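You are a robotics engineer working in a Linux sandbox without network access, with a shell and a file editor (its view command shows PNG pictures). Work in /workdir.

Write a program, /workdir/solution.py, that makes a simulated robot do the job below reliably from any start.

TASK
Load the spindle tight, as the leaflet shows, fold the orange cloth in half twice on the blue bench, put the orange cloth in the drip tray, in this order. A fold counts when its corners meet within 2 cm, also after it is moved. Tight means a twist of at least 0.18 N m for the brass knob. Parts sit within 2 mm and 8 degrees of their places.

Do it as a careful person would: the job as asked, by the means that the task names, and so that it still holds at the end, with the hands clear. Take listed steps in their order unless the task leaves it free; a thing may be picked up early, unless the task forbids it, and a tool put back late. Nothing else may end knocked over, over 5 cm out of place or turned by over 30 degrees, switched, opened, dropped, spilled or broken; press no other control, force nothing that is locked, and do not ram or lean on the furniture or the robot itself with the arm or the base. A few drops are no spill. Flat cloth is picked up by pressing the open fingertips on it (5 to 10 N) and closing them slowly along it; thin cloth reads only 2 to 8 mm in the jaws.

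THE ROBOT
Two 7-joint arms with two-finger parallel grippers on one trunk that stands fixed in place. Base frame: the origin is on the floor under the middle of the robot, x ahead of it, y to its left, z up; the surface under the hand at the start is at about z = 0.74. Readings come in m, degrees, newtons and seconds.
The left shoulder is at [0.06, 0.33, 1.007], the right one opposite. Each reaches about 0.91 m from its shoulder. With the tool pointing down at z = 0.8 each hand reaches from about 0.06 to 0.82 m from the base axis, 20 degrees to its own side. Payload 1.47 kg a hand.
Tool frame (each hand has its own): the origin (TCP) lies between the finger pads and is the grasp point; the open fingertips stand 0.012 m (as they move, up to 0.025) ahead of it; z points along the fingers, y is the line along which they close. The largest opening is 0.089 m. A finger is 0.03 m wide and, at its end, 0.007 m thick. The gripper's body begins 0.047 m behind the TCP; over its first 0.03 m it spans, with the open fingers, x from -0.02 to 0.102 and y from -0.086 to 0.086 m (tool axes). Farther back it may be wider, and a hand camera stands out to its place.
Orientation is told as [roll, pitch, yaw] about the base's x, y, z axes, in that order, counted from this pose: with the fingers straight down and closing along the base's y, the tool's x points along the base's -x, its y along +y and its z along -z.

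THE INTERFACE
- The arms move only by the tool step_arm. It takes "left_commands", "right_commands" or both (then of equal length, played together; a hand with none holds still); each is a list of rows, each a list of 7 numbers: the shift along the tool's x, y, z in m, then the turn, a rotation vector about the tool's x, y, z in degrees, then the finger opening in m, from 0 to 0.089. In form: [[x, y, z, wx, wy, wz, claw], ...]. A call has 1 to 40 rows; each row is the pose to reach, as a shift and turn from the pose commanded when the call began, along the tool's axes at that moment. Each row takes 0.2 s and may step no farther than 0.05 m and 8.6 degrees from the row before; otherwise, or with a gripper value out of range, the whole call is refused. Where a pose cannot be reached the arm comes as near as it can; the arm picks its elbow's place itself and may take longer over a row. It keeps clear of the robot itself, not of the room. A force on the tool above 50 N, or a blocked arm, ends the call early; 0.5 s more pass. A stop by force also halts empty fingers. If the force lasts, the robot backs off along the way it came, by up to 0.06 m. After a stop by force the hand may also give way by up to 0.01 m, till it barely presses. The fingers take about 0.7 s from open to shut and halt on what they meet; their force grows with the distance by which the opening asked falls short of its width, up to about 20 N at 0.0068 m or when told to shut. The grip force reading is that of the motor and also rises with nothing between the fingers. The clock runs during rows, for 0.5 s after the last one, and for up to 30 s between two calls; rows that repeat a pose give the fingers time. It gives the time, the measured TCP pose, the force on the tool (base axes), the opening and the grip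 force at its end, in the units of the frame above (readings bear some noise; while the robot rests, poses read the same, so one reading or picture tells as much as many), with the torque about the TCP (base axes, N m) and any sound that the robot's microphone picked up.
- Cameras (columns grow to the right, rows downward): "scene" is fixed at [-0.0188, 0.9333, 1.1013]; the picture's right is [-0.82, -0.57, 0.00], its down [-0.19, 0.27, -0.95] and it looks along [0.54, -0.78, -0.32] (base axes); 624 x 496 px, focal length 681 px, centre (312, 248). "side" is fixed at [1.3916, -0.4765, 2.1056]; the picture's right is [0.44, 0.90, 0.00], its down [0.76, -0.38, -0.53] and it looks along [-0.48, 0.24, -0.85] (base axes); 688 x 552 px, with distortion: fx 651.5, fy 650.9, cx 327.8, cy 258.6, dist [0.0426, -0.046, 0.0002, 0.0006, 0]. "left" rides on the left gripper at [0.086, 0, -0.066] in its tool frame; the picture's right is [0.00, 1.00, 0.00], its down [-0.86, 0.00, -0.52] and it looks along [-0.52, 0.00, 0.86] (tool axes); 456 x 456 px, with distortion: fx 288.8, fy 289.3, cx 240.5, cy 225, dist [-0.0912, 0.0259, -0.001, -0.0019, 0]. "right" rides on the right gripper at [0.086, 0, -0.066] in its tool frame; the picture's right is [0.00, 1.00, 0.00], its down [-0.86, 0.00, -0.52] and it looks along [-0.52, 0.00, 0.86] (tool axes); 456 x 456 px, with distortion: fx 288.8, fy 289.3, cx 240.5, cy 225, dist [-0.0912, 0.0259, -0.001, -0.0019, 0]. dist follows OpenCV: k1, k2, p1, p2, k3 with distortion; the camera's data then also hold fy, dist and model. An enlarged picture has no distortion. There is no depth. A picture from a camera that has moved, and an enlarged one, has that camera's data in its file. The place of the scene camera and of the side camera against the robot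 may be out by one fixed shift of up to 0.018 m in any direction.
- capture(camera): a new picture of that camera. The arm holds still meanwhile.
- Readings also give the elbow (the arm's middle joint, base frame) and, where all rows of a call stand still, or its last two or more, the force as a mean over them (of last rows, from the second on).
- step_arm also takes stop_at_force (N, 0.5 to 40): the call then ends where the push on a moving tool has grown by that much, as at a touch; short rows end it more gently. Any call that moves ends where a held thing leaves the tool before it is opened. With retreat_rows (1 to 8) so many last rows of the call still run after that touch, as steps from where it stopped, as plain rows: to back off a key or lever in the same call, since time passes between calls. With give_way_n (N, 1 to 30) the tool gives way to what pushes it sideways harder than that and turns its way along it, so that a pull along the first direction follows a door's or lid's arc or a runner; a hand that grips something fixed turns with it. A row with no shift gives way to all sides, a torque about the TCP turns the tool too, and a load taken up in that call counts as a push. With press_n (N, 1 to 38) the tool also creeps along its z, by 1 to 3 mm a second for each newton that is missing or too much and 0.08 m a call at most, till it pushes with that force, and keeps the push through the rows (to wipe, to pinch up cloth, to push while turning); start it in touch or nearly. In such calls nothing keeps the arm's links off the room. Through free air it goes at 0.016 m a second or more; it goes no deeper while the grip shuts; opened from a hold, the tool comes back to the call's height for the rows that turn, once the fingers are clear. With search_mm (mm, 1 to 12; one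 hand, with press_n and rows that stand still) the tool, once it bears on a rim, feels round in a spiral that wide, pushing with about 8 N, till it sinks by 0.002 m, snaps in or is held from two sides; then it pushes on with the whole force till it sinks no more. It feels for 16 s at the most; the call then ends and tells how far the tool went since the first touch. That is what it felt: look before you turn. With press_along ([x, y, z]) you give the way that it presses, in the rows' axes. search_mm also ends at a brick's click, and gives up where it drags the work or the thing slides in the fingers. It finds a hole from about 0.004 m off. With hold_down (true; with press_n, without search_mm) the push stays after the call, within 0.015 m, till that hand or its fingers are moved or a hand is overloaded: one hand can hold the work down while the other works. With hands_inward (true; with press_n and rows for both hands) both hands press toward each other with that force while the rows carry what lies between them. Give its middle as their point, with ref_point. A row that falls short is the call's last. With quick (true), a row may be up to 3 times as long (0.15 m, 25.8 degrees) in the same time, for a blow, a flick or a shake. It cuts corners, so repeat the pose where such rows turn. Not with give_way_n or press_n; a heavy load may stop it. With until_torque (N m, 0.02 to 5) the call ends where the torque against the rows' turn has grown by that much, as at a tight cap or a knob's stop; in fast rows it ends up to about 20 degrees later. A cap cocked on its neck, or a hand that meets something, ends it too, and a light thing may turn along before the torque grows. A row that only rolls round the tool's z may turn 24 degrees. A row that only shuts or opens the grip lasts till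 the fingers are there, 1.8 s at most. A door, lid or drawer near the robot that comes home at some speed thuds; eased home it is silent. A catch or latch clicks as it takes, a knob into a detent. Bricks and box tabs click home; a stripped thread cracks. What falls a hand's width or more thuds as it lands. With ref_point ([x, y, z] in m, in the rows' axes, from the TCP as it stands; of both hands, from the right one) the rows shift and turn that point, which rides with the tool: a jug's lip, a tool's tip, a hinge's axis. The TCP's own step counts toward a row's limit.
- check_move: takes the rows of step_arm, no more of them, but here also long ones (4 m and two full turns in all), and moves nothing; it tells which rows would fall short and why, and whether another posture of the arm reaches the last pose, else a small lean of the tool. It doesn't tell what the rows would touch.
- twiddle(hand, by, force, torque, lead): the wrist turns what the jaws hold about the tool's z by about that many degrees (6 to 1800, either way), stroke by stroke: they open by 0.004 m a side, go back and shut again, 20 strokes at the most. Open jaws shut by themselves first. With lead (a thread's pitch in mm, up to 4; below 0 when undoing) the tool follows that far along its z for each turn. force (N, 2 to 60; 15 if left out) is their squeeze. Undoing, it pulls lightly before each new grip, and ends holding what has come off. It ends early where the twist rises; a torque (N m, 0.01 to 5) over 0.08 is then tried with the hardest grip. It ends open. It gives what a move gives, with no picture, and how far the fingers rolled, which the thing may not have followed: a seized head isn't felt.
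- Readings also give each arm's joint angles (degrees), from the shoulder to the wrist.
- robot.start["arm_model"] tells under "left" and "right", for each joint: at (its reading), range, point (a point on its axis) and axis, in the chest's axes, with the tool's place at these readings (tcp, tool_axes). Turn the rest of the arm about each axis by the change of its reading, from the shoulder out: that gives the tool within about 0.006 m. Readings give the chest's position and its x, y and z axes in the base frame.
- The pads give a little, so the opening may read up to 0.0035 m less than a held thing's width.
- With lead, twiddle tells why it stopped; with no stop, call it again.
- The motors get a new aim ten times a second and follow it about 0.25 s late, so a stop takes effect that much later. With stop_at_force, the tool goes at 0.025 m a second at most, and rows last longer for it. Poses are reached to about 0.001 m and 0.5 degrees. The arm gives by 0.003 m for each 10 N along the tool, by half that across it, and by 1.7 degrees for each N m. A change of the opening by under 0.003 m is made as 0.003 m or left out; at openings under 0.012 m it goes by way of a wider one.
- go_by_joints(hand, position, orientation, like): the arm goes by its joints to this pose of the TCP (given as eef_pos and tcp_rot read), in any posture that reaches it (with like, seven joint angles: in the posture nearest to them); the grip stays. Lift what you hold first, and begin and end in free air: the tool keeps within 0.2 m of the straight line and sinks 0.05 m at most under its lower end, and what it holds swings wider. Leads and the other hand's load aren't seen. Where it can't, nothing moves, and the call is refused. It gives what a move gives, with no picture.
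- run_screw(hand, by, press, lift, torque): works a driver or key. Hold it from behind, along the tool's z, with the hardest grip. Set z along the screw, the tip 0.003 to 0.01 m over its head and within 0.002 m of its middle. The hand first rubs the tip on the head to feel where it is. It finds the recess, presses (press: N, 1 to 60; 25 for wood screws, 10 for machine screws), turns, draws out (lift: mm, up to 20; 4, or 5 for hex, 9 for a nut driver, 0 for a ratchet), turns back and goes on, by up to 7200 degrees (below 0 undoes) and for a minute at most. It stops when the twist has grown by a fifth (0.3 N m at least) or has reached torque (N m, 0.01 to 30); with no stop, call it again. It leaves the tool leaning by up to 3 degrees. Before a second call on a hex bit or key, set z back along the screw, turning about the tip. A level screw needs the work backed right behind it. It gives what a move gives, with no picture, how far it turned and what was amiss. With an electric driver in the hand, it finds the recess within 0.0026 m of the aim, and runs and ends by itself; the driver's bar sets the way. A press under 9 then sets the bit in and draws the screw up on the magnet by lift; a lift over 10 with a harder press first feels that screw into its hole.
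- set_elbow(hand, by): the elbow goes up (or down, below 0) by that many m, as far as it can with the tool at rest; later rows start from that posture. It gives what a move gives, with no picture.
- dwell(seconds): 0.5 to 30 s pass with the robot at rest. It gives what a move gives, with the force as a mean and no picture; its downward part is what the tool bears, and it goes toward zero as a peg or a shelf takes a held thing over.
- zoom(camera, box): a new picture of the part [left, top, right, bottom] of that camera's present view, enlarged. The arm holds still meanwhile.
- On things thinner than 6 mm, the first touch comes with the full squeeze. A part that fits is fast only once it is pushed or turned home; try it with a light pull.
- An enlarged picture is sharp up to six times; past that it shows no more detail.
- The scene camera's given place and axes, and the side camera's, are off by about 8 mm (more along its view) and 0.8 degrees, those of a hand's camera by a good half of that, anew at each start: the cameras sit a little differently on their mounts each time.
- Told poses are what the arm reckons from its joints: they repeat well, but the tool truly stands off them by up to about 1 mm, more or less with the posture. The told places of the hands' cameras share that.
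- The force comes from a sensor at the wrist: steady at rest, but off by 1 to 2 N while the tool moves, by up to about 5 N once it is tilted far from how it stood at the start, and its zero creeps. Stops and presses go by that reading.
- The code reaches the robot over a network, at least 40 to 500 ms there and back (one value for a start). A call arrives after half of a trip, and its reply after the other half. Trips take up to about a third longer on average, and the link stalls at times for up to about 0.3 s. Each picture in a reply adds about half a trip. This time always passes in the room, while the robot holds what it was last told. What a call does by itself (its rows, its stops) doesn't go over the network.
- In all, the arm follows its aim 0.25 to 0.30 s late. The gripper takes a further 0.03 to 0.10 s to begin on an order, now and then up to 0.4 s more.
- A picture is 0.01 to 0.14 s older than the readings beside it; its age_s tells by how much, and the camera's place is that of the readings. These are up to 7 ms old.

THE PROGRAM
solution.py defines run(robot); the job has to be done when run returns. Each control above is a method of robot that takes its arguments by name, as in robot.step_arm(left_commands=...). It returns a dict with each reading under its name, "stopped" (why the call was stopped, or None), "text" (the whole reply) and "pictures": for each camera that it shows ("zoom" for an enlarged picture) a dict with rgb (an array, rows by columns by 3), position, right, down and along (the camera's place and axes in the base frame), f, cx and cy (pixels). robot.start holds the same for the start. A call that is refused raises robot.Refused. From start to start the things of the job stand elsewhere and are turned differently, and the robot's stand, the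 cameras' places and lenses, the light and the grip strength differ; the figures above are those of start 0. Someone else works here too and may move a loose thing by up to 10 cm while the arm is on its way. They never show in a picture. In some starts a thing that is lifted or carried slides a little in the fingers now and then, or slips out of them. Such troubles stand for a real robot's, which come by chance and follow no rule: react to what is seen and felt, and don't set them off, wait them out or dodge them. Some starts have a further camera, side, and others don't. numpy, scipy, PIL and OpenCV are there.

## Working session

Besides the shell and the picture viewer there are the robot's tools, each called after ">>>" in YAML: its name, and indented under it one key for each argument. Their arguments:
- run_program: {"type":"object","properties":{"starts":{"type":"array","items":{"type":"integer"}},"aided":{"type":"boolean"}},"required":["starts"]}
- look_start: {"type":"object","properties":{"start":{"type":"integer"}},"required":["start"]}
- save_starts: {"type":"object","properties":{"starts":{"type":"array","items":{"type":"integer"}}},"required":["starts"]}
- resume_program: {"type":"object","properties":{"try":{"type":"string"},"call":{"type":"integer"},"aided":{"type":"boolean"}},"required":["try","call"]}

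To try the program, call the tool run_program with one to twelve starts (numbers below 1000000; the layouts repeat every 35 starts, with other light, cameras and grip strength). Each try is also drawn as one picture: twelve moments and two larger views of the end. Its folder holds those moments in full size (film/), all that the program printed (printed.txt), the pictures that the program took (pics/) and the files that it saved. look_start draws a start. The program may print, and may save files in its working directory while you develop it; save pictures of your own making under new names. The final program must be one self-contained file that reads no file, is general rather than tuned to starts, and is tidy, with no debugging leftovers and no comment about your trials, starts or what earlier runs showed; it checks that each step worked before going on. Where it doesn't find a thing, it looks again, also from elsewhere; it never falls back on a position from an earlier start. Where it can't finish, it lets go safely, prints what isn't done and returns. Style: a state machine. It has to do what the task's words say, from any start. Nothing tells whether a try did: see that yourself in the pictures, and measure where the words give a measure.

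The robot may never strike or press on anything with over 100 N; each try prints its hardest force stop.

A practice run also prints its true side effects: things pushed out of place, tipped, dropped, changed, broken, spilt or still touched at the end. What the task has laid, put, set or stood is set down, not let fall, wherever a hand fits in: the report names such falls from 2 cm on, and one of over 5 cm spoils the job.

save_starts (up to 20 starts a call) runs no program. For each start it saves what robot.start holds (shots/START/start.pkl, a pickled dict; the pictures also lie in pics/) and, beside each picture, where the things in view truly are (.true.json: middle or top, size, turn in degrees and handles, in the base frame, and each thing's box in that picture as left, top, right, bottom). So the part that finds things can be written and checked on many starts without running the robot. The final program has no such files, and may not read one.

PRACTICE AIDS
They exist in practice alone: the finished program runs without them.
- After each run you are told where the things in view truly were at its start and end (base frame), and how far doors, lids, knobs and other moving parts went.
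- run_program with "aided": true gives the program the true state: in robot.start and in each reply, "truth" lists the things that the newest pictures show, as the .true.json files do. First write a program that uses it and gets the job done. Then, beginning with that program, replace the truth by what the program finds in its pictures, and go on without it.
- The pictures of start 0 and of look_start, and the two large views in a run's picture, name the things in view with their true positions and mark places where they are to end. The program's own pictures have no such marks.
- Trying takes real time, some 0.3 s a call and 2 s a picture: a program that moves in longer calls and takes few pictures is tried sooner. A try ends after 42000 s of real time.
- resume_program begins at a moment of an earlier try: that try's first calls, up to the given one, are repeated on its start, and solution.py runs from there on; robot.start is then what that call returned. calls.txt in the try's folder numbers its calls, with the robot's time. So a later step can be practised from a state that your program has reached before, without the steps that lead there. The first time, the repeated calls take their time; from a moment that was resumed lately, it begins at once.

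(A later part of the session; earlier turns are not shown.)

```bash
cd /workdir; cat > dump2.py <<'E'
import pickle,json,glob,sys
import numpy as np
for s in range(40):
    d=pickle.load(open(f'shots/{s}/start.pkl','rb'))
    T={}
    for c in d['pictures']:
        for x in json.load(open(f'shots/{s}/pics/000_{c}.true.json'))['things']:
            k=x['name']+str(x.get('centre',x.get('top')))
            T[k]=x
    g=lambda n:[x for x in T.values() if x['name']==n]
    c=g('orange cloth')[0]; C=np.array(c['own_corners'])[:,:2]
    L=[round(float(np.linalg.norm(C[i]-C[(i+1)%4])),3) for i in range(4)]
    e=C[2]-C[1]; 
    p=lambda n:[tuple(x.get('centre',x.get('top'))[:2]) for x in g(n)]
    lf=g('leaflet')
    print(s,len(d['pictures']),'bench',p('blue bench')[0],'sp',p('dipping spindle')[0],g('dipping spindle')[0]['size'],'cloth',p('orange cloth')[0],L,round(np.degrees(np.arctan2(e[1],e[0]))),c['top_z'],'tray',p('drip tray')[0],g('drip tray')[0]['yaw'],'leaf',p('leaflet'),lf[0]['yaw'] if lf else None, len(T), set(x['name'] for x in T.values())-{'white spacer','dipping spindle','large stator','medium stator','small stator','brass knob','orange cloth','blue bench','drip tray','leaflet'})
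E
python3 dump2.py
python3 - <<'E'
import cv2,numpy as np
for name,cam,n in (('scene','scene',12),):
    ims=[cv2.imread(f'/workdir/shots/{s}/pics/000_{cam}.png') for s in range(1,13)]
    ims=[cv2.resize(i,(520,413)) for i in ims]
    cv2.imwrite('/workdir/m_scene.png',np.vstack([np.hstack(ims[i*4:i*4+4]) for i in range(3)]))
E
```

```text
0 4 bench (0.6, -0.1) sp (0.558, 0.13) [0.072, 0.07, 0.11] cloth (0.455, -0.135) [0.288, 0.297, 0.284, 0.295] -3 0.752 tray (0.495, -0.453) -82.0 leaf [(0.816, 0.261)] -89.0 13 set()
1 4 bench (0.55, -0.1) sp (0.522, 0.353) [0.072, 0.07, 0.11] cloth (0.428, -0.146) [0.289, 0.298, 0.283, 0.294] -6 0.752 tray (0.444, -0.431) -88.0 leaf [] None 12 set()
2 4 bench (0.65, -0.05) sp (0.548, 0.15) [0.072, 0.07, 0.11] cloth (0.573, -0.084) [0.289, 0.297, 0.284, 0.295] 1 0.752 tray (0.621, -0.349) -91.0 leaf [(0.862, 0.226)] -92.0 13 set()
3 4 bench (0.6, -0.1) sp (0.623, 0.326) [0.072, 0.07, 0.11] cloth (0.488, -0.132) [0.288, 0.298, 0.283, 0.295] 4 0.752 tray (0.526, -0.445) -99.0 leaf [(0.791, 0.192)] -90.0 13 set()
4 4 bench (0.55, -0.15) sp (0.346, 0.17) [0.072, 0.07, 0.11] cloth (0.379, -0.179) [0.288, 0.298, 0.285, 0.294] 2 0.752 tray (0.429, -0.536) -71.0 leaf [(0.738, 0.141)] -87.0 13 set()
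5 4 bench (0.6, 0.05) sp (0.577, 0.259) [0.072, 0.07, 0.11] cloth (0.503, 0.008) [0.289, 0.298, 0.283, 0.294] 9 0.752 tray (0.492, -0.326) -83.0 leaf [(0.758, 0.318)] -94.0 13 set()
6 4 bench (0.55, -0.05) sp (0.567, 0.241) [0.072, 0.07, 0.11] cloth (0.42, -0.07) [0.288, 0.297, 0.285, 0.295] -5 0.752 tray (0.507, -0.365) -86.0 leaf [(0.754, 0.255)] -97.0 13 set()
7 4 bench (0.65, -0.05) sp (0.499, 0.163) [0.072, 0.07, 0.11] cloth (0.542, -0.066) [0.289, 0.298, 0.283, 0.294] 4 0.752 tray (0.496, -0.378) -91.0 leaf [(0.818, 0.284)] -86.0 13 set()
8 4 bench (0.6, -0.1) sp (0.332, 0.375) [0.072, 0.07, 0.11] cloth (0.509, -0.127) [0.289, 0.298, 0.284, 0.294] 6 0.751 tray (0.459, -0.42) -95.0 leaf [(0.814, 0.193)] -94.0 12 set()
9 4 bench (0.55, -0.1) sp (0.57, 0.218) [0.072, 0.07, 0.11] cloth (0.445, -0.127) [0.289, 0.297, 0.283, 0.295] -9 0.752 tray (0.415, -0.487) -55.0 leaf [(0.756, 0.149)] -93.0 13 set()
10 4 bench (0.7, -0.1) sp (0.512, 0.092) [0.072, 0.07, 0.11] cloth (0.6, -0.112) [0.291, 0.297, 0.284, 0.295] 8 0.753 tray (0.54, -0.395) -75.0 leaf [(0.847, 0.212)] -88.0 13 set()
11 4 bench (0.6, 0.0) sp (0.517, 0.212) [0.072, 0.07, 0.11] cloth (0.496, -0.024) [0.289, 0.297, 0.284, 0.295] -5 0.752 tray (0.557, -0.386) -60.0 leaf [(0.768, 0.267)] -89.0 13 set()
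12 4 bench (0.6, -0.1) sp (0.573, 0.119) [0.072, 0.07, 0.11] cloth (0.485, -0.119) [0.289, 0.298, 0.283, 0.295] -6 0.752 tray (0.527, -0.396) -89.0 leaf [(0.773, 0.238)] -98.0 12 set()
13 4 bench (0.65, 0.05) sp (0.447, 0.276) [0.072, 0.07, 0.11] cloth (0.549, 0.045) [0.289, 0.298, 0.283, 0.295] -14 0.752 tray (0.55, -0.312) -82.0 leaf [(0.855, 0.347)] -97.0 13 set()
14 4 bench (0.65, -0.05) sp (0.687, 0.16) [0.072, 0.07, 0.11] cloth (0.545, -0.091) [0.289, 0.297, 0.284, 0.295] 1 0.752 tray (0.53, -0.412) -91.0 leaf [] None 12 set()
15 4 bench (0.6, -0.1) sp (0.559, 0.096) [0.072, 0.07, 0.11] cloth (0.518, -0.112) [0.29, 0.298, 0.283, 0.295] 9 0.752 tray (0.561, -0.468) -122.0 leaf [(0.796, 0.205)] -90.0 13 set()
16 4 bench (0.65, -0.05) sp (0.673, 0.193) [0.072, 0.07, 0.11] cloth (0.511, -0.033) [0.289, 0.298, 0.285, 0.29] -8 0.761 tray (0.564, -0.416) -102.0 leaf [] None 12 set()
17 4 bench (0.65, -0.1) sp (0.519, 0.294) [0.072, 0.07, 0.11] cloth (0.551, -0.1) [0.289, 0.298, 0.284, 0.295] 4 0.752 tray (0.479, -0.386) -85.0 leaf [] None 12 set()
18 4 bench (0.6, -0.1) sp (0.496, 0.229) [0.072, 0.07, 0.11] cloth (0.481, -0.127) [0.289, 0.298, 0.285, 0.295] -14 0.752 tray (0.492, -0.442) -74.0 leaf [(0.81, 0.126)] -91.0 13 set()
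19 4 bench (0.65, -0.05) sp (0.552, 0.344) [0.072, 0.07, 0.11] cloth (0.556, -0.073) [0.289, 0.298, 0.284, 0.294] -1 0.752 tray (0.507, -0.403) -87.0 leaf [] None 11 set()
20 4 bench (0.65, -0.05) sp (0.682, 0.153) [0.072, 0.07, 0.11] cloth (0.504, -0.062) [0.289, 0.297, 0.283, 0.295] 11 0.752 tray (0.613, -0.353) -77.0 leaf [] None 12 set()
21 4 bench (0.65, -0.15) sp (0.578, 0.078) [0.072, 0.07, 0.11] cloth (0.48, -0.182) [0.288, 0.298, 0.284, 0.295] -3 0.752 tray (0.6, -0.472) -106.0 leaf [(0.809, 0.112)] -97.0 12 set()
22 4 bench (0.55, -0.05) sp (0.547, 0.163) [0.072, 0.07, 0.11] cloth (0.42, -0.075) [0.289, 0.298, 0.283, 0.295] 12 0.752 tray (0.478, -0.426) -107.0 leaf [(0.756, 0.253)] -90.0 12 set()
23 4 bench (0.7, -0.1) sp (0.645, 0.112) [0.072, 0.07, 0.11] cloth (0.584, -0.124) [0.289, 0.297, 0.284, 0.295] 3 0.752 tray (0.632, -0.452) -79.0 leaf [] None 11 set()
24 4 bench (0.6, -0.1) sp (0.473, 0.109) [0.072, 0.07, 0.11] cloth (0.464, -0.135) [0.289, 0.298, 0.284, 0.294] -4 0.752 tray (0.523, -0.498) -100.0 leaf [(0.828, 0.178)] -90.0 12 set()
25 4 bench (0.55, -0.1) sp (0.316, 0.334) [0.072, 0.07, 0.11] cloth (0.416, -0.115) [0.288, 0.298, 0.283, 0.295] -13 0.752 tray (0.498, -0.488) -116.0 leaf [(0.753, 0.234)] -91.0 12 set()
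26 4 bench (0.6, -0.1) sp (0.593, 0.109) [0.072, 0.07, 0.11] cloth (0.502, -0.145) [0.289, 0.298, 0.284, 0.294] 3 0.752 tray (0.414, -0.419) -97.0 leaf [(0.798, 0.203)] -84.0 13 set()
27 4 bench (0.65, -0.05) sp (0.676, 0.163) [0.072, 0.07, 0.11] cloth (0.469, -0.026) [0.288, 0.298, 0.283, 0.295] 2 0.752 tray (0.472, -0.414) -72.0 leaf [] None 12 set()
28 4 bench (0.55, -0.05) sp (0.468, 0.16) [0.072, 0.07, 0.11] cloth (0.426, -0.094) [0.288, 0.298, 0.284, 0.295] 5 0.752 tray (0.461, -0.418) -124.0 leaf [(0.719, 0.277)] -87.0 13 set()
29 4 bench (0.6, 0.0) sp (0.425, 0.301) [0.072, 0.07, 0.11] cloth (0.511, -0.01) [0.289, 0.298, 0.284, 0.294] 12 0.752 tray (0.518, -0.343) -53.0 leaf [] None 12 set()
30 4 bench (0.6, -0.1) sp (0.314, 0.337) [0.072, 0.07, 0.11] cloth (0.419, -0.096) [0.289, 0.297, 0.284, 0.295] 2 0.752 tray (0.495, -0.416) -62.0 leaf [(0.767, 0.119)] -92.0 13 set()
31 4 bench (0.65, -0.05) sp (0.373, 0.436) [0.072, 0.07, 0.11] cloth (0.56, -0.088) [0.288, 0.298, 0.283, 0.295] 10 0.752 tray (0.509, -0.398) -64.0 leaf [] None 12 set()
32 4 bench (0.55, -0.05) sp (0.373, 0.216) [0.072, 0.07, 0.11] cloth (0.464, -0.065) [0.288, 0.297, 0.284, 0.295] -6 0.752 tray (0.406, -0.406) -108.0 leaf [(0.75, 0.203)] -82.0 12 set()
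33 4 bench (0.55, -0.05) sp (0.535, 0.353) [0.072, 0.07, 0.11] cloth (0.443, -0.077) [0.289, 0.298, 0.284, 0.295] 0 0.752 tray (0.387, -0.427) -94.0 leaf [(0.73, 0.255)] -93.0 12 set()
34 4 bench (0.65, -0.05) sp (0.431, 0.261) [0.072, 0.07, 0.11] cloth (0.49, -0.078) [0.288, 0.298, 0.284, 0.295] 5 0.752 tray (0.59, -0.376) -72.0 leaf [] None 12 set()
35 4 bench (0.6, -0.1) sp (0.558, 0.13) [0.072, 0.07, 0.11] cloth (0.455, -0.135) [0.288, 0.297, 0.284, 0.295] -3 0.752 tray (0.495, -0.453) -82.0 leaf [(0.816, 0.261)] -89.0 13 set()
36 4 bench (0.55, -0.1) sp (0.522, 0.353) [0.072, 0.07, 0.11] cloth (0.428, -0.146) [0.289, 0.298, 0.283, 0.294] -6 0.752 tray (0.444, -0.431) -88.0 leaf [(0.757, 0.189)] -96.0 13 set()
37 4 bench (0.65, -0.05) sp (0.548, 0.15) [0.072, 0.07, 0.11] cloth (0.573, -0.084) [0.289, 0.297, 0.283, 0.295] 1 0.752 tray (0.621, -0.349) -91.0 leaf [] None 12 set()
38 4 bench (0.6, -0.1) sp (0.623, 0.326) [0.072, 0.07, 0.11] cloth (0.488, -0.132) [0.288, 0.298, 0.283, 0.295] 4 0.752 tray (0.526, -0.445) -99.0 leaf [] None 11 set()
39 4 bench (0.55, -0.15) sp (0.346, 0.17) [0.072, 0.07, 0.11] cloth (0.379, -0.179) [0.288, 0.298, 0.284, 0.294] 3 0.752 tray (0.43, -0.535) -71.0 leaf [(0.738, 0.141)] -87.0 13 set()
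```

View /workdir/m_scene.png

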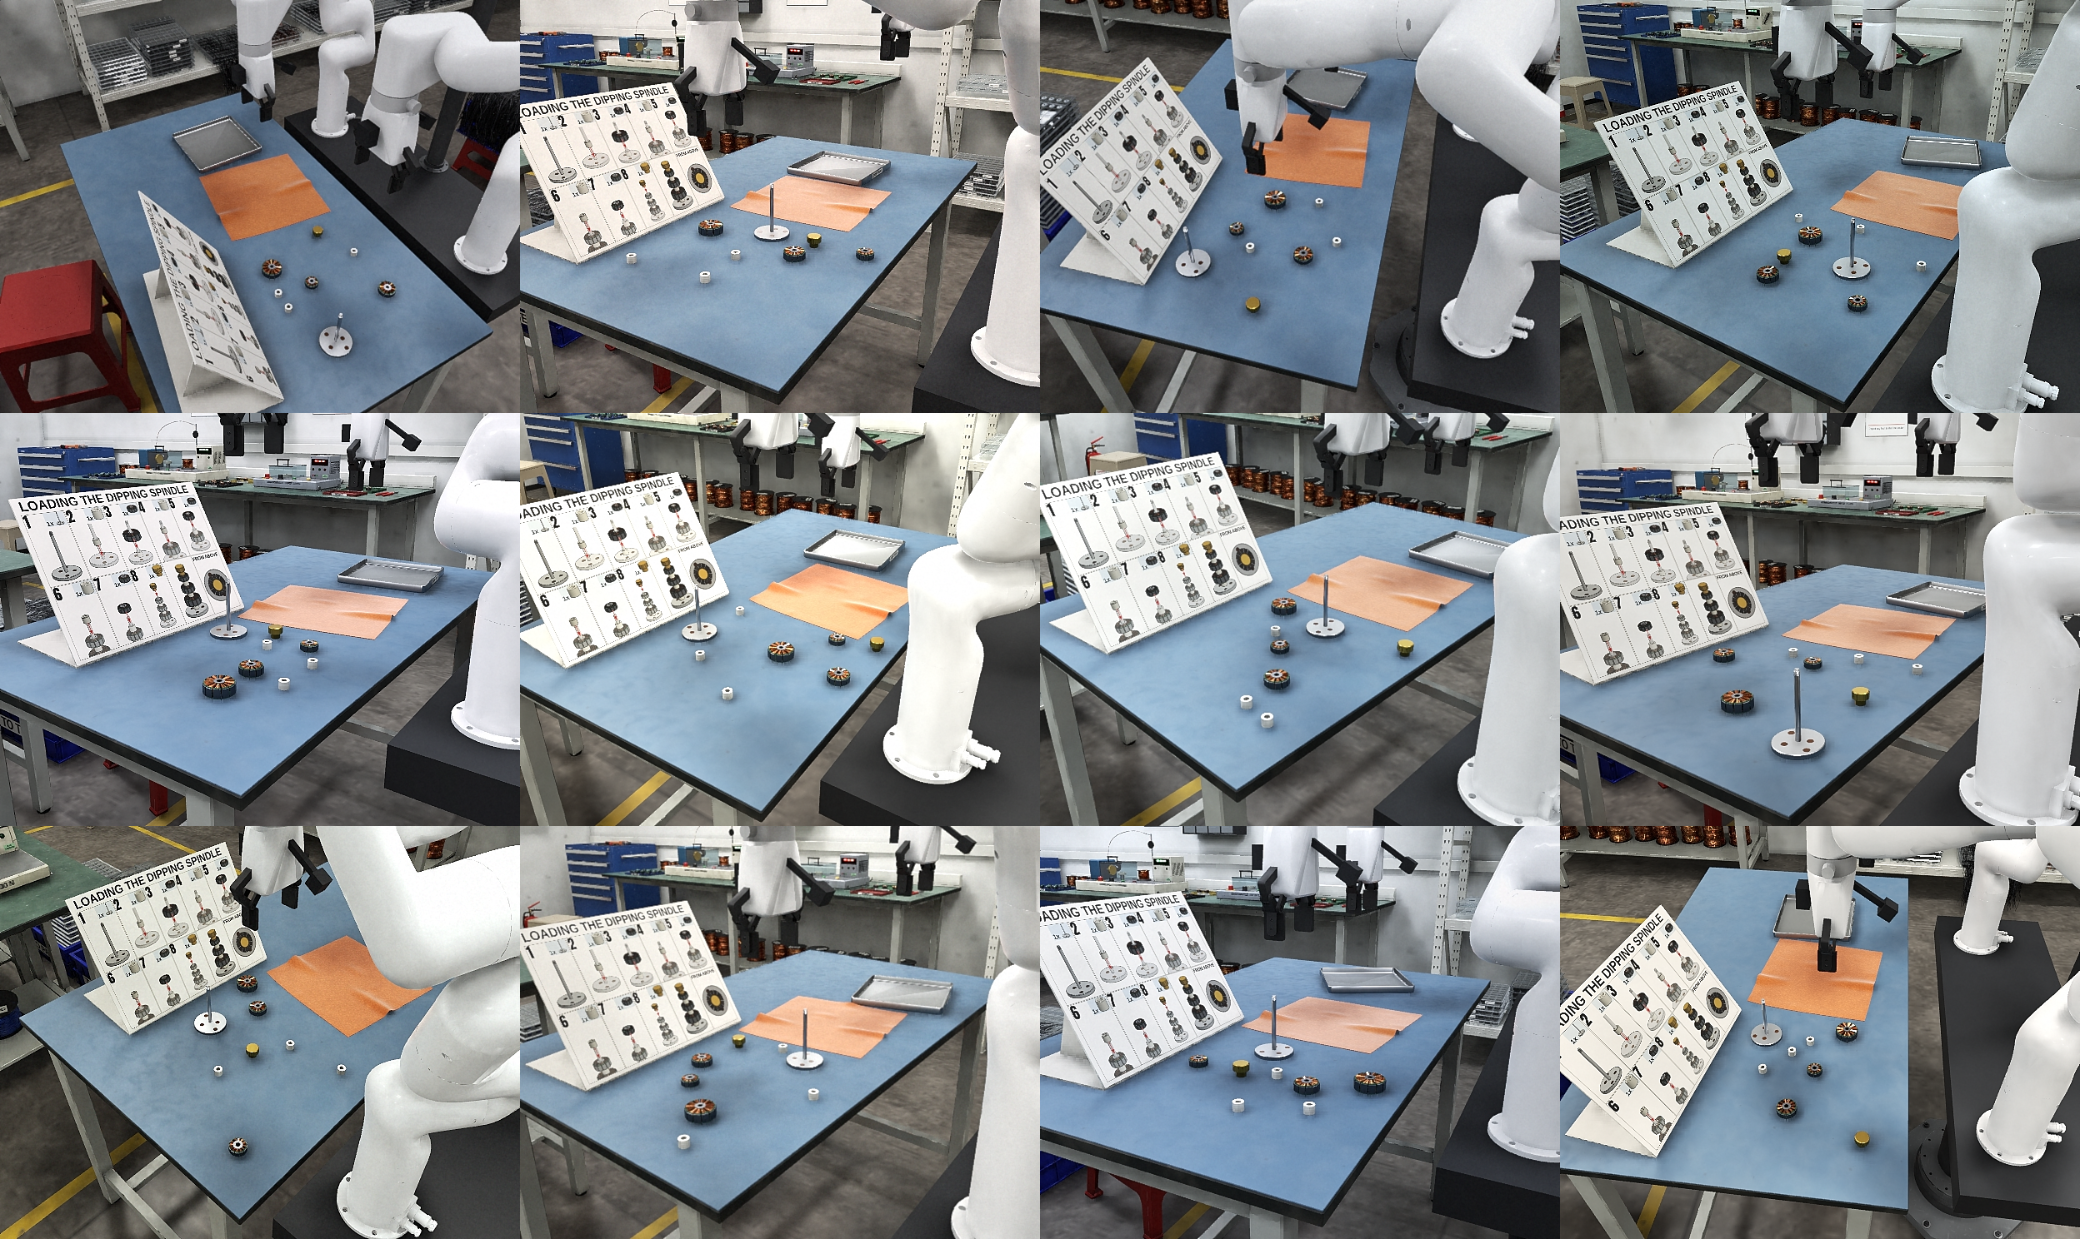

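```bash
cd /workdir; cat > solution.py <<'E'
import numpy as np, cv2, pickle
from scipy.spatial.transform import Rotation as Rot
R0=np.diag([-1.,1,-1])
def run(robot):
    print(robot.start.get('truth'))
    print([a for a in dir(robot) if not a.startswith('_')])
    r=robot.zoom(camera='scene',box=[0,70,260,320])
    print({k:v for k,v in r.items() if k!='pictures'})
    print({k:v for k,v in r['pictures']['zoom'].items() if k!='rgb'}, r['pictures']['zoom']['rgb'].shape)
    r=robot.zoom(camera='scene',box=[270,180,380,290])
    r=robot.zoom(camera='scene',box=[275,280,375,380])
    r=robot.step_arm(left_commands=[[0.03*(i+1),0,0,0,0,0,0.089] for i in range(3)])
    print(r['text']); print(list(r['pictures']))
    r=robot.capture(camera='left')
    print(r['text']); print(list(r['pictures']))
    r=robot.zoom(camera='left',box=[40,270,400,456])
    print({k:v for k,v in r['pictures']['zoom'].items() if k!='rgb'}, r['pictures']['zoom']['rgb'].shape)
    r=robot.check_move(left_commands=[[0.0,0,0.1,0,0,0,0.089],[0.0,0,0.1,0,0,170,0.089],[-.5,0,0.1,0,0,0,0.089]])
    print(r)
E
```

```text
(no output)
```

>>> run_program:
  starts: [0]
  aided: true

```text
start 0: the program ran to its end; ended at 2 s after 7 calls; force stops 0; side effects: none; picture: runs/003_start0/film.png
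truly, at the start (base frame, m): dipping spindle middle [0.558, 0.13, 0.795], turned -176.0 degrees; white spacer middle [0.641, 0.12, 0.747], turned -160.0 degrees; large stator middle [0.415, 0.253, 0.75], turned 59.0 degrees; white spacer middle [0.626, 0.206, 0.747], turned 55.0 degrees; medium stator middle [0.47, 0.134, 0.748], turned 82.0 degrees; white spacer middle [0.566, 0.404, 0.747], turned -103.0 degrees; small stator middle [0.426, 0.331, 0.747], turned -12.0 degrees; brass knob middle [0.355, 0.401, 0.751], turned -77.0 degrees; orange cloth middle [0.455, -0.135, 0.741], its own corners [[0.314, 0.017, 0.741], [0.299, -0.271, 0.741], [0.596, -0.287, 0.741], [0.608, -0.003, 0.741]], 100% lying open; blue bench top [0.6, -0.1, 0.74], turned -90.0 degrees; drip tray top [0.495, -0.453, 0.744], turned -82.0 degrees; leaflet middle [0.816, 0.261, 0.873], turned -89.0 degrees; drip tray middle [0.495, -0.453, 0.75], turned -82.0 degrees
truly, at the end (base frame, m): dipping spindle middle [0.558, 0.13, 0.795], turned -176.0 degrees; white spacer middle [0.641, 0.12, 0.747], turned -160.0 degrees; large stator middle [0.415, 0.253, 0.75], turned 59.0 degrees; white spacer middle [0.626, 0.206, 0.747], turned 55.0 degrees; medium stator middle [0.47, 0.134, 0.748], turned 82.0 degrees; white spacer middle [0.566, 0.404, 0.747], turned -103.0 degrees; small stator middle [0.426, 0.331, 0.747], turned -12.0 degrees; brass knob middle [0.355, 0.401, 0.751], turned -77.0 degrees; orange cloth middle [0.455, -0.135, 0.741], its own corners [[0.314, 0.017, 0.741], [0.299, -0.271, 0.741], [0.596, -0.287, 0.741], [0.608, -0.003, 0.741]], 100% lying open; blue bench top [0.6, -0.1, 0.74], turned -90.0 degrees; drip tray top [0.495, -0.453, 0.744], turned -82.0 degrees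; leaflet middle [0.816, 0.261, 0.873], turned -89.0 degrees; drip tray middle [0.495, -0.453, 0.75], turned -82.0 degrees
   ,  0.0014]), 'down': array([8.550e-01, 2.000e-04, 5.186e-01]), 'along': array([ 0.5186,  0.0019, -0.855 ]), 'f': 339.1, 'cx': 253.2, 'cy': 150.8, 'age_s': 0.039} (456, 456, 3)
{'stopped': None, 'text': 'left hand would fall short: row 2, 3 (row 2: joint 7 at its end (1 is at the shoulder); short by 0.001 m and 118.0 degrees; no clear posture reaches the last pose from here)', 'left hand would fall short': 'row 2, 3 (row 2: joint 7 at its end (1 is at the shoulder); short by 0.001 m and 118.0 degrees; no clear posture reaches the last pose from here)', 'truth': [{'name': 'dipping spindle', 'centre': [0.558, 0.13, 0.795], 'size': [0.072, 0.07, 0.11], 'yaw': -176.0, 'tilt': 0, 'foot_top_z': [0.74, 0.85]}, {'name': 'white spacer', 'centre': [0.641, 0.12, 0.747], 'size': [0.016, 0.016, 0.014], 'yaw': -160.0, 'tilt': 0, 'foot_top_z': [0.74, 0.754]}, {'name': 'large stator', 'centre': [0.415, 0.253, 0.75], 'size': [0.048, 0.048, 0.02], 'yaw': 59.0, 'tilt': 0, 'foot_top_z': [0.74, 0.76]}, {'name': 'white spacer', 'centre': [0.626, 0.206, 0.747], 'size': [0.016, 0.016, 0.014], 'yaw': 55.0, 'tilt': 0, 'foot_top_z': [0.74, 0.754]}, {'name': 'medium stator', 'centre': [0.47, 0.134, 0.748], 'size': [0.04, 0.04, 0.017], 'yaw': 82.0, 'tilt': 0, 'foot_top_z': [0.74, 0.757]}, {'name': 'white spacer', 'centre': [0.566, 0.404, 0.747], 'size': [0.016, 0.016, 0.014], 'yaw': -103.0, 'tilt': 0, 'foot_top_z': [0.74, 0.754]}, {'name': 'small stator', 'centre': [0.426, 0.331, 0.747], 'size': [0.032, 0.032, 0.015], 'yaw': -12.0, 'tilt': 0, 'foot_top_z': [0.74, 0.755]}, {'name': 'brass knob', 'centre': [0.355, 0.401, 0.751], 'size': [0.026, 0.026, 0.023], 'yaw': -77.0, 'tilt':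 0, 'foot_top_z': [0.74, 0.763]}, {'name': 'orange cloth', 'centre': [0.455, -0.135, 0.741], 'corners': [[0.299, -0.271, 0.741], [0.596, -0.287, 0.741], [0.608, -0.003, 0.741], [0.314, 0.017, 0.741]], 'top_z': 0.752, 'own_corners': [[0.314, 0.017, 0.741], [0.299, -0.271, 0.741], [0.596, -0.287, 0.741], [0.608, -0.003, 0.741]], 'lies_open': 1.0}, {'name': 'blue bench', 'top': [0.6, -0.1, 0.74], 'size': [1.18, 0.68], 'yaw': -90.0}, {'name': 'drip tray', 'top': [0.495, -0.453, 0.744], 'size': [0.219, 0.219], 'yaw': -82.0}, {'name': 'leaflet', 'centre': [0.816, 0.261, 0.873], 'size': [0.42, 0.193, 0.265], 'yaw': -89.0, 'tilt': 0, 'foot_top_z': [0.74, 1.005]}, {'name': 'drip tray', 'centre': [0.495, -0.453, 0.75], 'size': [0.225, 0.225, 0.02], 'yaw': -82.0, 'tilt': 0, 'foot_top_z': [0.74, 0.76]}], 'pictures': {}}
```

```bash
cd /workdir; ls -R runs/003_start0; cat runs/003_start0/calls.txt; cut -c1-1500 runs/003_start0/printed.txt | sed -n 2,60p
```

```text
runs/003_start0:
calls.txt
film
film.png
pics
printed.txt
solution.py

runs/003_start0/film:
00_0s.png
01_0s.png
02_0s.png
03_0s.png
04_0s.png
05_0s.png
06_2s.png
07_2s.png
08_2s.png
09_2s.png
10_2s.png
11_2s.png

runs/003_start0/pics:
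000_left.json
000_left.png
000_right.json
000_right.png
000_scene.json
000_scene.png
000_side.json
000_side.png
001_zoom.json
001_zoom.png
002_zoom.json
002_zoom.png
003_zoom.json
003_zoom.png
005_left.json
005_left.png
006_zoom.json
006_zoom.png
1 0.2 s zoom
2 0.3 s zoom
3 0.4 s zoom
4 1.7 s step_arm
5 1.8 s capture
6 1.9 s zoom
7 2.0 s check_move
['Refused', 'start']
{'stopped': None, 'text': '1.98 times; it has an f, cx and cy of its own', '1.98 times; it has an f, cx and cy of its own': '', 'truth': [{'name': 'dipping spindle', 'centre': [0.558, 0.13, 0.795], 'size': [0.072, 0.07, 0.11], 'yaw': -176.0, 'tilt': 0, 'foot_top_z': [0.74, 0.85]}, {'name': 'white spacer', 'centre': [0.641, 0.12, 0.747], 'size': [0.016, 0.016, 0.014], 'yaw': -160.0, 'tilt': 0, 'foot_top_z': [0.74, 0.754]}, {'name': 'large stator', 'centre': [0.415, 0.253, 0.75], 'size': [0.048, 0.048, 0.02], 'yaw': 59.0, 'tilt': 0, 'foot_top_z': [0.74, 0.76]}, {'name': 'white spacer', 'centre': [0.626, 0.206, 0.747], 'size': [0.016, 0.016, 0.014], 'yaw': 55.0, 'tilt': 0, 'foot_top_z': [0.74, 0.754]}, {'name': 'medium stator', 'centre': [0.47, 0.134, 0.748], 'size': [0.04, 0.04, 0.017], 'yaw': 82.0, 'tilt': 0, 'foot_top_z': [0.74, 0.757]}, {'name': 'white spacer', 'centre': [0.566, 0.404, 0.747], 'size': [0.016, 0.016, 0.014], 'yaw': -103.0, 'tilt': 0, 'foot_top_z': [0.74, 0.754]}, {'name': 'small stator', 'centre': [0.426, 0.331, 0.747], 'size': [0.032, 0.032, 0.015], 'yaw': -12.0, 'tilt': 0, 'foot_top_z': [0.74, 0.755]}, {'name': 'brass knob', 'centre': [0.355, 0.401, 0.751], 'size': [0.026, 0.026, 0.023], 'yaw': -77.0, 'tilt': 0, 'foot_top_z': [0.74, 0.763]}, {'name': 'orange cloth', 'centre': [0.455, -0.135, 0.741], 'corners': [[0.299, -0.271, 0.741], [0.596, -0.287, 0.741], [0.608, -0.003, 0.741], [0.314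, 0.017, 0.741]], 'top_z': 0.752, 'own_corners': [[0.314, 0.017, 0.741
{'position': array([-0.0188,  0.9333,  1.1013]), 'right': array([-0.8194, -0.5732,  0.    ]), 'down': array([-0.1857,  0.2655, -0.9461]), 'along': array([ 0.5423, -0.7752, -0.324 ]), 'f': 1351.8, 'cx': 619.0, 'cy': 353.2, 'age_s': 0.029} (496, 624, 3)
time_s: 1.7
left_eef_pos: [0.4931, 0.3203, 1.0081]
left_tcp_rot: [0.0, -0.2, 0.1]
left_wrist_force: [0.2, 0.2, 0.0]
left_wrist_torque: [-0.02, 0.02, -0.01]
left_gripper_width: 0.0888
left_grip_force: 0.1
left_joint angles: [97.6, -54.3, -67.8, 115.3, -48.9, 91.5, -139.2]
left_elbow: [0.138, 0.5479, 1.1942]
right_eef_pos: [0.426, -0.1799, 1.0234]
right_tcp_rot: [0.1, 0.1, 0.0]
right_wrist_force: [0.1, 0.0, 0.0]
right_wrist_torque: [0.0, 0.02, 0.0]
right_gripper_width: 0.0888
right_grip_force: 0.2
right_joint angles: [81.8, -26.8, -49.8, 123.2, -20.7, 75.8, -139.4]
right_elbow: [0.0851, -0.4357, 1.284]
left joints allow a turn about the tool's z of: [50.0, -350.0]
chest position: [-0.0001, -0.0001, 1.0069]
chest axes: [[1.0, 0.0, 0.0], [0.0, 1.0, 0.0], [0.0, 0.0, 1.0]]
[]
taken
['left']
{'position': array([0.4059, 0.3199, 1.0758]), 'right': array([-0.0012,  1.    ,  0.0014]), 'down': array([8.550e-01, 2.000e-04, 5.186e-01]), 'along': array([ 0.5186,  0.0019, -0.855 ]), 'f': 339.1, 'cx': 253.2, 'cy': 150.8, 'age_s': 0.039} (456, 456, 3)
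{'stopped': None, 'text': 'left hand would fall short: row 2, 3 (row 2: joint 7 at its end (1 is at the shoulder); short by 0.001 m and 118.0 degrees; no clear posture reaches the last pose from here)', 'left hand would fall short': 'row 2, 3 (row 2: joint 7 at its end (1 is at the shoulder); short by 0.001 m and 118.0 degrees; no clear posture reaches the last pose from here)', 'truth': [{'name': 'dipping spindle', 'centre': [0.558, 0.13, 0.795], 'size': [0.072, 0.07, 0.11], 'yaw': -176.0, 'tilt': 0, 'foot_top_z': [0.74, 0.85]}, {'name': 'white spacer', 'centre': [0.641, 0.12, 0.747], 'size': [0.016, 0.016, 0.014], 'yaw': -160.0, 'tilt': 0, 'foot_top_z': [0.74, 0.754]}, {'name': 'large stator', 'centre': [0.415, 0.253, 0.75], 'size': [0.048, 0.048, 0.02], 'yaw': 59.0, 'tilt': 0, 'foot_top_z': [0.74, 0.76]}, {'name': 'white spacer', 'centre': [0.626, 0.206, 0.747], 'size': [0.016, 0.016, 0.014], 'yaw': 55.0, 'tilt': 0, 'foot_top_z': [0.74, 0.754]}, {'name': 'medium stator', 'centre': [0.47, 0.134, 0.748], 'size': [0.04, 0.04, 0.017], 'yaw': 82.0, 'tilt': 0, 'foot_top_z': [0.74, 0.757]}, {'name': 'white spacer', 'centre': [0.566, 0.404, 0.747], 'size': [0.016, 0.016, 0.014], 'yaw': -103.0, 'tilt': 0, 'foot_top_z': [0.74, 0.754]}, {'name': 'small stator', 'centre': [0.426, 0.331, 0.747], 'size': [0.032, 0.032, 0.015], 'yaw': -12.0, 'tilt': 0, 'foot_top_z': [0.74, 0.755]}, {'name': 'brass knob', 'centre': [0.355, 0.401, 0.751], 'size': [0.026, 0.026, 0.023], 'yaw': -77.0, 'tilt'
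```

```bash
cd /workdir; python3 - <<'E'
import cv2,numpy as np
p='runs/003_start0/pics/'
a=cv2.imread(p+'001_zoom.png');b=cv2.imread(p+'002_zoom.png');c=cv2.imread(p+'003_zoom.png');d=cv2.imread(p+'006_zoom.png')[::-1,::-1]
d=cv2.resize(d,(624,624))[:496]
im=np.vstack([np.hstack([a,d]),np.hstack([b,c])])
cv2.imwrite('v.png',cv2.resize(im,None,fx=1.5,fy=1.5,interpolation=cv2.INTER_CUBIC))
E
```

```text
(no output)
```

View /workdir/v.png

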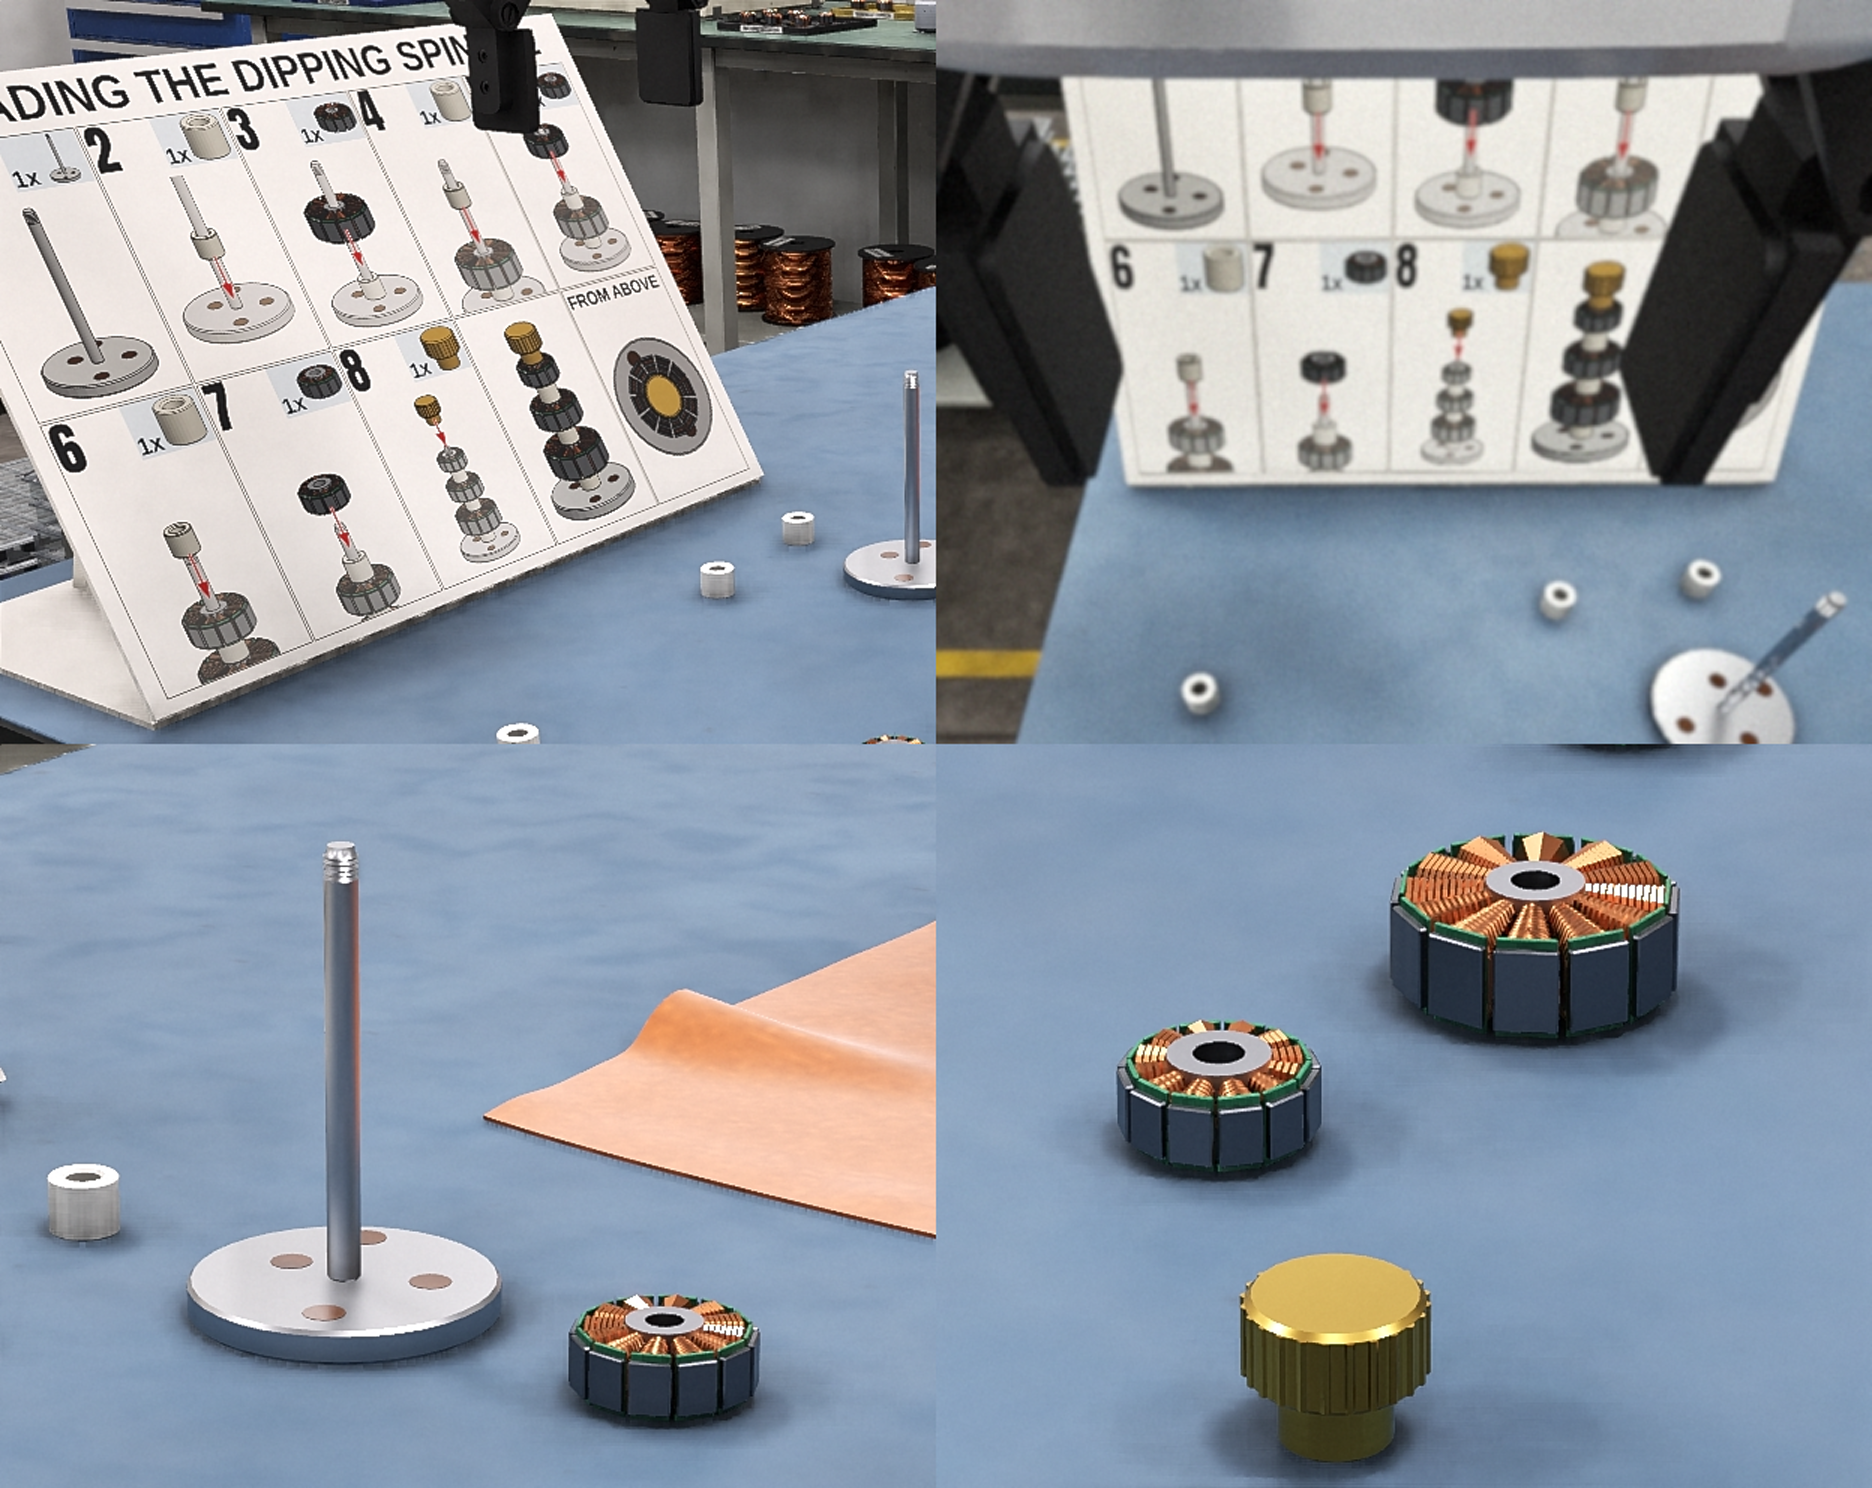

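```bash
mkdir -p /workdir/dev; cd /workdir; cat > dev/x_base.py <<'E'
import numpy as np, cv2, pickle, json
from scipy.spatial.transform import Rotation as Rot, Slerp
R0=np.diag([-1.,1,-1])
np.set_printoptions(precision=4,suppress=True,linewidth=200)
def rot_of(rpy): return Rot.from_euler('xyz',rpy,degrees=True).as_matrix()@R0
def ori(yaw=0,lean=0,roll=0): return rot_of([roll,-lean,yaw])
def tip_z(w): return 0.012+np.sqrt(0.055**2-(0.035465-(0.089-w)/2)**2)-0.042039
class Bot:
    def __init__(s,robot):
        s.r=robot; s.last=robot.start; s.w={h:min(0.089,round(robot.start[h+'_gripper_width'],3)) for h in('left','right')}; s.log=[]; s.truth=robot.start.get('truth'); s.n=0
        for h in s.w:
            if robot.start[h+'_grip_force']>5: s.w[h]=0.
    def call(s,name,**k):
        r=getattr(s.r,name)(**k); s.n+=1
        if 'left_eef_pos' in r: s.last=r
        if r.get('truth'): s.truth=r['truth']
        return r
    def pose(s,h): return np.array(s.last[h+'_eef_pos'],float),rot_of(s.last[h+'_tcp_rot'])
    def show(s,h,tag=''):
        l=s.last; print(f"[{s.n}] {tag} t{l['time_s']} p{l[h+'_eef_pos']} r{l[h+'_tcp_rot']} F{l[h+'_wrist_force']} T{l[h+'_wrist_torque']} w{l[h+'_gripper_width']} g{l[h+'_grip_force']} stop={l['stopped']}", s.extra(l))
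    def extra(s,l):
        return [x for x in l['text'].split('\n') if not x.startswith(('left_','right_','time_s','chest')) and 'joints allow' not in x]
    def rows(s,h,poses):
        p0,Ra=s.pose(h); out=[]
        for p,R,w in poses:
            out.append([*map(float,Ra.T@(p-p0)),*map(float,Rot.from_matrix(Ra.T@R).as_rotvec(degrees=True)),float(w)])
        return out
    def go(s,goals,v=0.04,rv=7.5,n=None,hold=0,**k):
        """goals: hand -> list of (p,R,w) waypoints (equal counts)"""
        cur={h:(*s.pose(h),s.w[h]) for h in goals}; tr={h:[] for h in goals}
        for i in range(len(next(iter(goals.values())))):
            m=1; nx={}
            for h in goals:
                p,R,w=goals[h][i]; p=cur[h][0] if p is None else np.array(p,float); R=cur[h][1] if R is None else R; w=cur[h][2] if w is None else w
                nx[h]=(p,R,w)
                m=max(m,int(np.ceil(np.linalg.norm(p-cur[h][0])/v)),int(np.ceil(np.degrees(Rot.from_matrix(cur[h][1].T@R).magnitude())/rv)))
            if n: m=max(m,n)
            for h in goals:
                a,Ra,wa=cur[h]; p,R,w=nx[h]; rvec=Rot.from_matrix(Ra.T@R).as_rotvec()
                for j in range(1,m+1):
                    t=j/m; tr[h].append((a+(p-a)*t,Ra@Rot.from_rotvec(rvec*t).as_matrix(),wa+(w-wa)*t if n else w))
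                cur[h]=nx[h]
        for h in goals: tr[h]+=[tr[h][-1]]*hold
        N=len(next(iter(tr.values())))
        for i in range(0,N,40):
            r=s.call('step_arm',**{h+'_commands':s.rows(h,tr[h][i:i+40]) for h in goals},**k)
            for h in goals: s.w[h]=tr[h][min(N,i+40)-1][2]
            if r['stopped']: break
        return r
    def move(s,h,p=None,R=None,w=None,**k): return s.go({h:[(p,R,w)]},**k)
    def by(s,h,d,w=None,**k): return s.move(h,s.pose(h)[0]+np.array(d),None,w,**k)
    def grip(s,h,w,**k): return s.move(h,None,None,w,**k)
    def keep(s,r,name,cam):
        pic=r['pictures'][name]; s.log.append(dict(n=s.n,cam=cam,pic=pic,read={k:v for k,v in s.last.items() if k not in('pictures','truth')},truth=r.get('truth'))); return pic
    def cap(s,cam): return s.keep(s.call('capture',camera=cam),cam,cam)
    def zoom_at(s,cam,P,size):
        if cam in('left','right'):
            p,R=s.pose(cam); c=p+R@[0.086,0,-0.066]; A=R@np.array([[0,1,0],[-.856,0,-.517],[-.517,0,.856]]).T; f,cx,cy=288.8,240.5,225
        else:
            q=s.fixed[cam]; c=q['position']; A=np.array([q['right'],q['down'],q['along']]).T; f,cx,cy=q['f'],q['cx'],q['cy']
        d=A.T@(np.array(P)-c); u=cx+f*d[0]/d[2]; v=cy+f*d[1]/d[2]; a=f*size/2/d[2]
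        return s.keep(s.call('zoom',camera=cam,box=[int(u-a),int(v-a),int(u+a),int(v+a)]),'zoom',cam)
    def thing(s,name): return [t for t in s.truth if t['name']==name]
    def save(s): pickle.dump(s.log,open('log.pkl','wb'))
E
cat > dev/e1.py <<'E'
def run(robot):
    b=Bot(robot); b.fixed=robot.start['pictures']; H='left'
    sp=np.array(b.thing('dipping spindle')[0]['centre'])
    s=np.array(b.thing('white spacer')[2]['centre']); print(s)
    b.move(H,[0.50,0.40,0.85],ori(0)); b.show(H); b.cap(H)
    b.grip(H,0.016); b.show(H); b.cap(H)
    b.move(H,[0.50,0.40,0.775],ori(0)); b.show(H)
    b.by(H,[0,0,-0.02],v=0.002,stop_at_force=3); b.show(H,'touch')
    b.by(H,[0,0,0.03]); b.show(H)
    b.move(H,[0.50,0.40,0.785],ori(0,22)); b.show(H)
    b.by(H,[0,0,-0.03],v=0.002,stop_at_force=3); b.show(H,'touch')
    b.zoom_at('scene',b.pose(H)[0]+[-0.03,0,0.04],0.2)
    b.by(H,[0,0,0.03],0.035); b.show(H)
    R=ori(0,22)
    tip=np.array([0,0,0.025])
    G=np.array([s[0],s[1],0.74+0.0066])-R@tip
    b.move(H,G+[0,0,0.03],R); b.move(H,G,R,v=0.01); b.show(H); b.move(H,G,R); b.show(H)
    b.grip(H,0.008); b.show(H,'grip'); b.zoom_at(H,s,0.06)
    b.by(H,[0,0,0.13]); b.show(H); b.zoom_at(H,s+[0,0,0.13],0.06)
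    G=np.array([sp[0],sp[1],0.85+0.0066])-R@tip
    b.move(H,G+[0,0,0.008],R); b.show(H); b.move(H,G+[0,0,0.005],R); b.show(H)
    b.zoom_at(H,[sp[0],sp[1],0.855],0.06); b.zoom_at('scene',[sp[0],sp[1],0.855],0.08)
    b.by(H,[0,0,-0.025],v=0.002,stop_at_force=4); b.show(H,'ins')
    b.zoom_at(H,[sp[0],sp[1],0.84],0.06)
    if not b.last['stopped']:
        b.by(H,[0,0,-0.09],v=0.005,stop_at_force=5); b.show(H,'down')
        b.zoom_at('scene',[sp[0],sp[1],0.81],0.2); b.cap(H)
        b.grip(H,0.03); b.show(H)
        b.by(H,[0,0,0.13]); b.cap(H); print(b.thing('dipping spindle'),b.thing('white spacer'))
    b.save()
E
cat > mk <<'E'
#!/bin/bash
cd /workdir; cat dev/x_base.py dev/$1.py > solution.py; python3 -m py_compile solution.py
E
chmod +x mk; ./mk e1
cat > mont.py <<'E'
import sys,glob,cv2,numpy as np,os
# mont.py run cols size [indices...]
run=sorted(glob.glob('/workdir/runs/'+sys.argv[1]+'*'))[-1]; cols=int(sys.argv[2]); S=int(sys.argv[3])
fs=sorted(f for f in glob.glob(run+'/pics/*.png') if not os.path.basename(f).startswith('000'))
if len(sys.argv)>4:
    sel=[]
    for a in sys.argv[4:]:
        lo,hi=(a.split('-')+[a])[:2] if '-' in a else (a,a)
        sel+=[f for f in fs if int(lo)<=int(os.path.basename(f).split('_')[0])<=int(hi)]
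    fs=sel
ims=[]
for f in fs:
    i=cv2.imread(f)
    if i.shape[0]==i.shape[1]: i=i[::-1,::-1].copy()
    k=S/max(i.shape[:2]); i=cv2.resize(i,None,fx=k,fy=k,interpolation=cv2.INTER_AREA if k<1 else cv2.INTER_CUBIC)
    o=np.zeros((S,S,3),np.uint8); o[:i.shape[0],:i.shape[1]]=i[:S,:S]
    cv2.putText(o,os.path.basename(f)[:-4],(3,14),0,0.5,(0,255,255),1); ims.append(o)
while len(ims)%cols: ims.append(np.zeros((S,S,3),np.uint8))
cv2.imwrite('/workdir/v.png',np.vstack([np.hstack(ims[i:i+cols]) for i in range(0,len(ims),cols)]))
E
```

```text
(no output)
```

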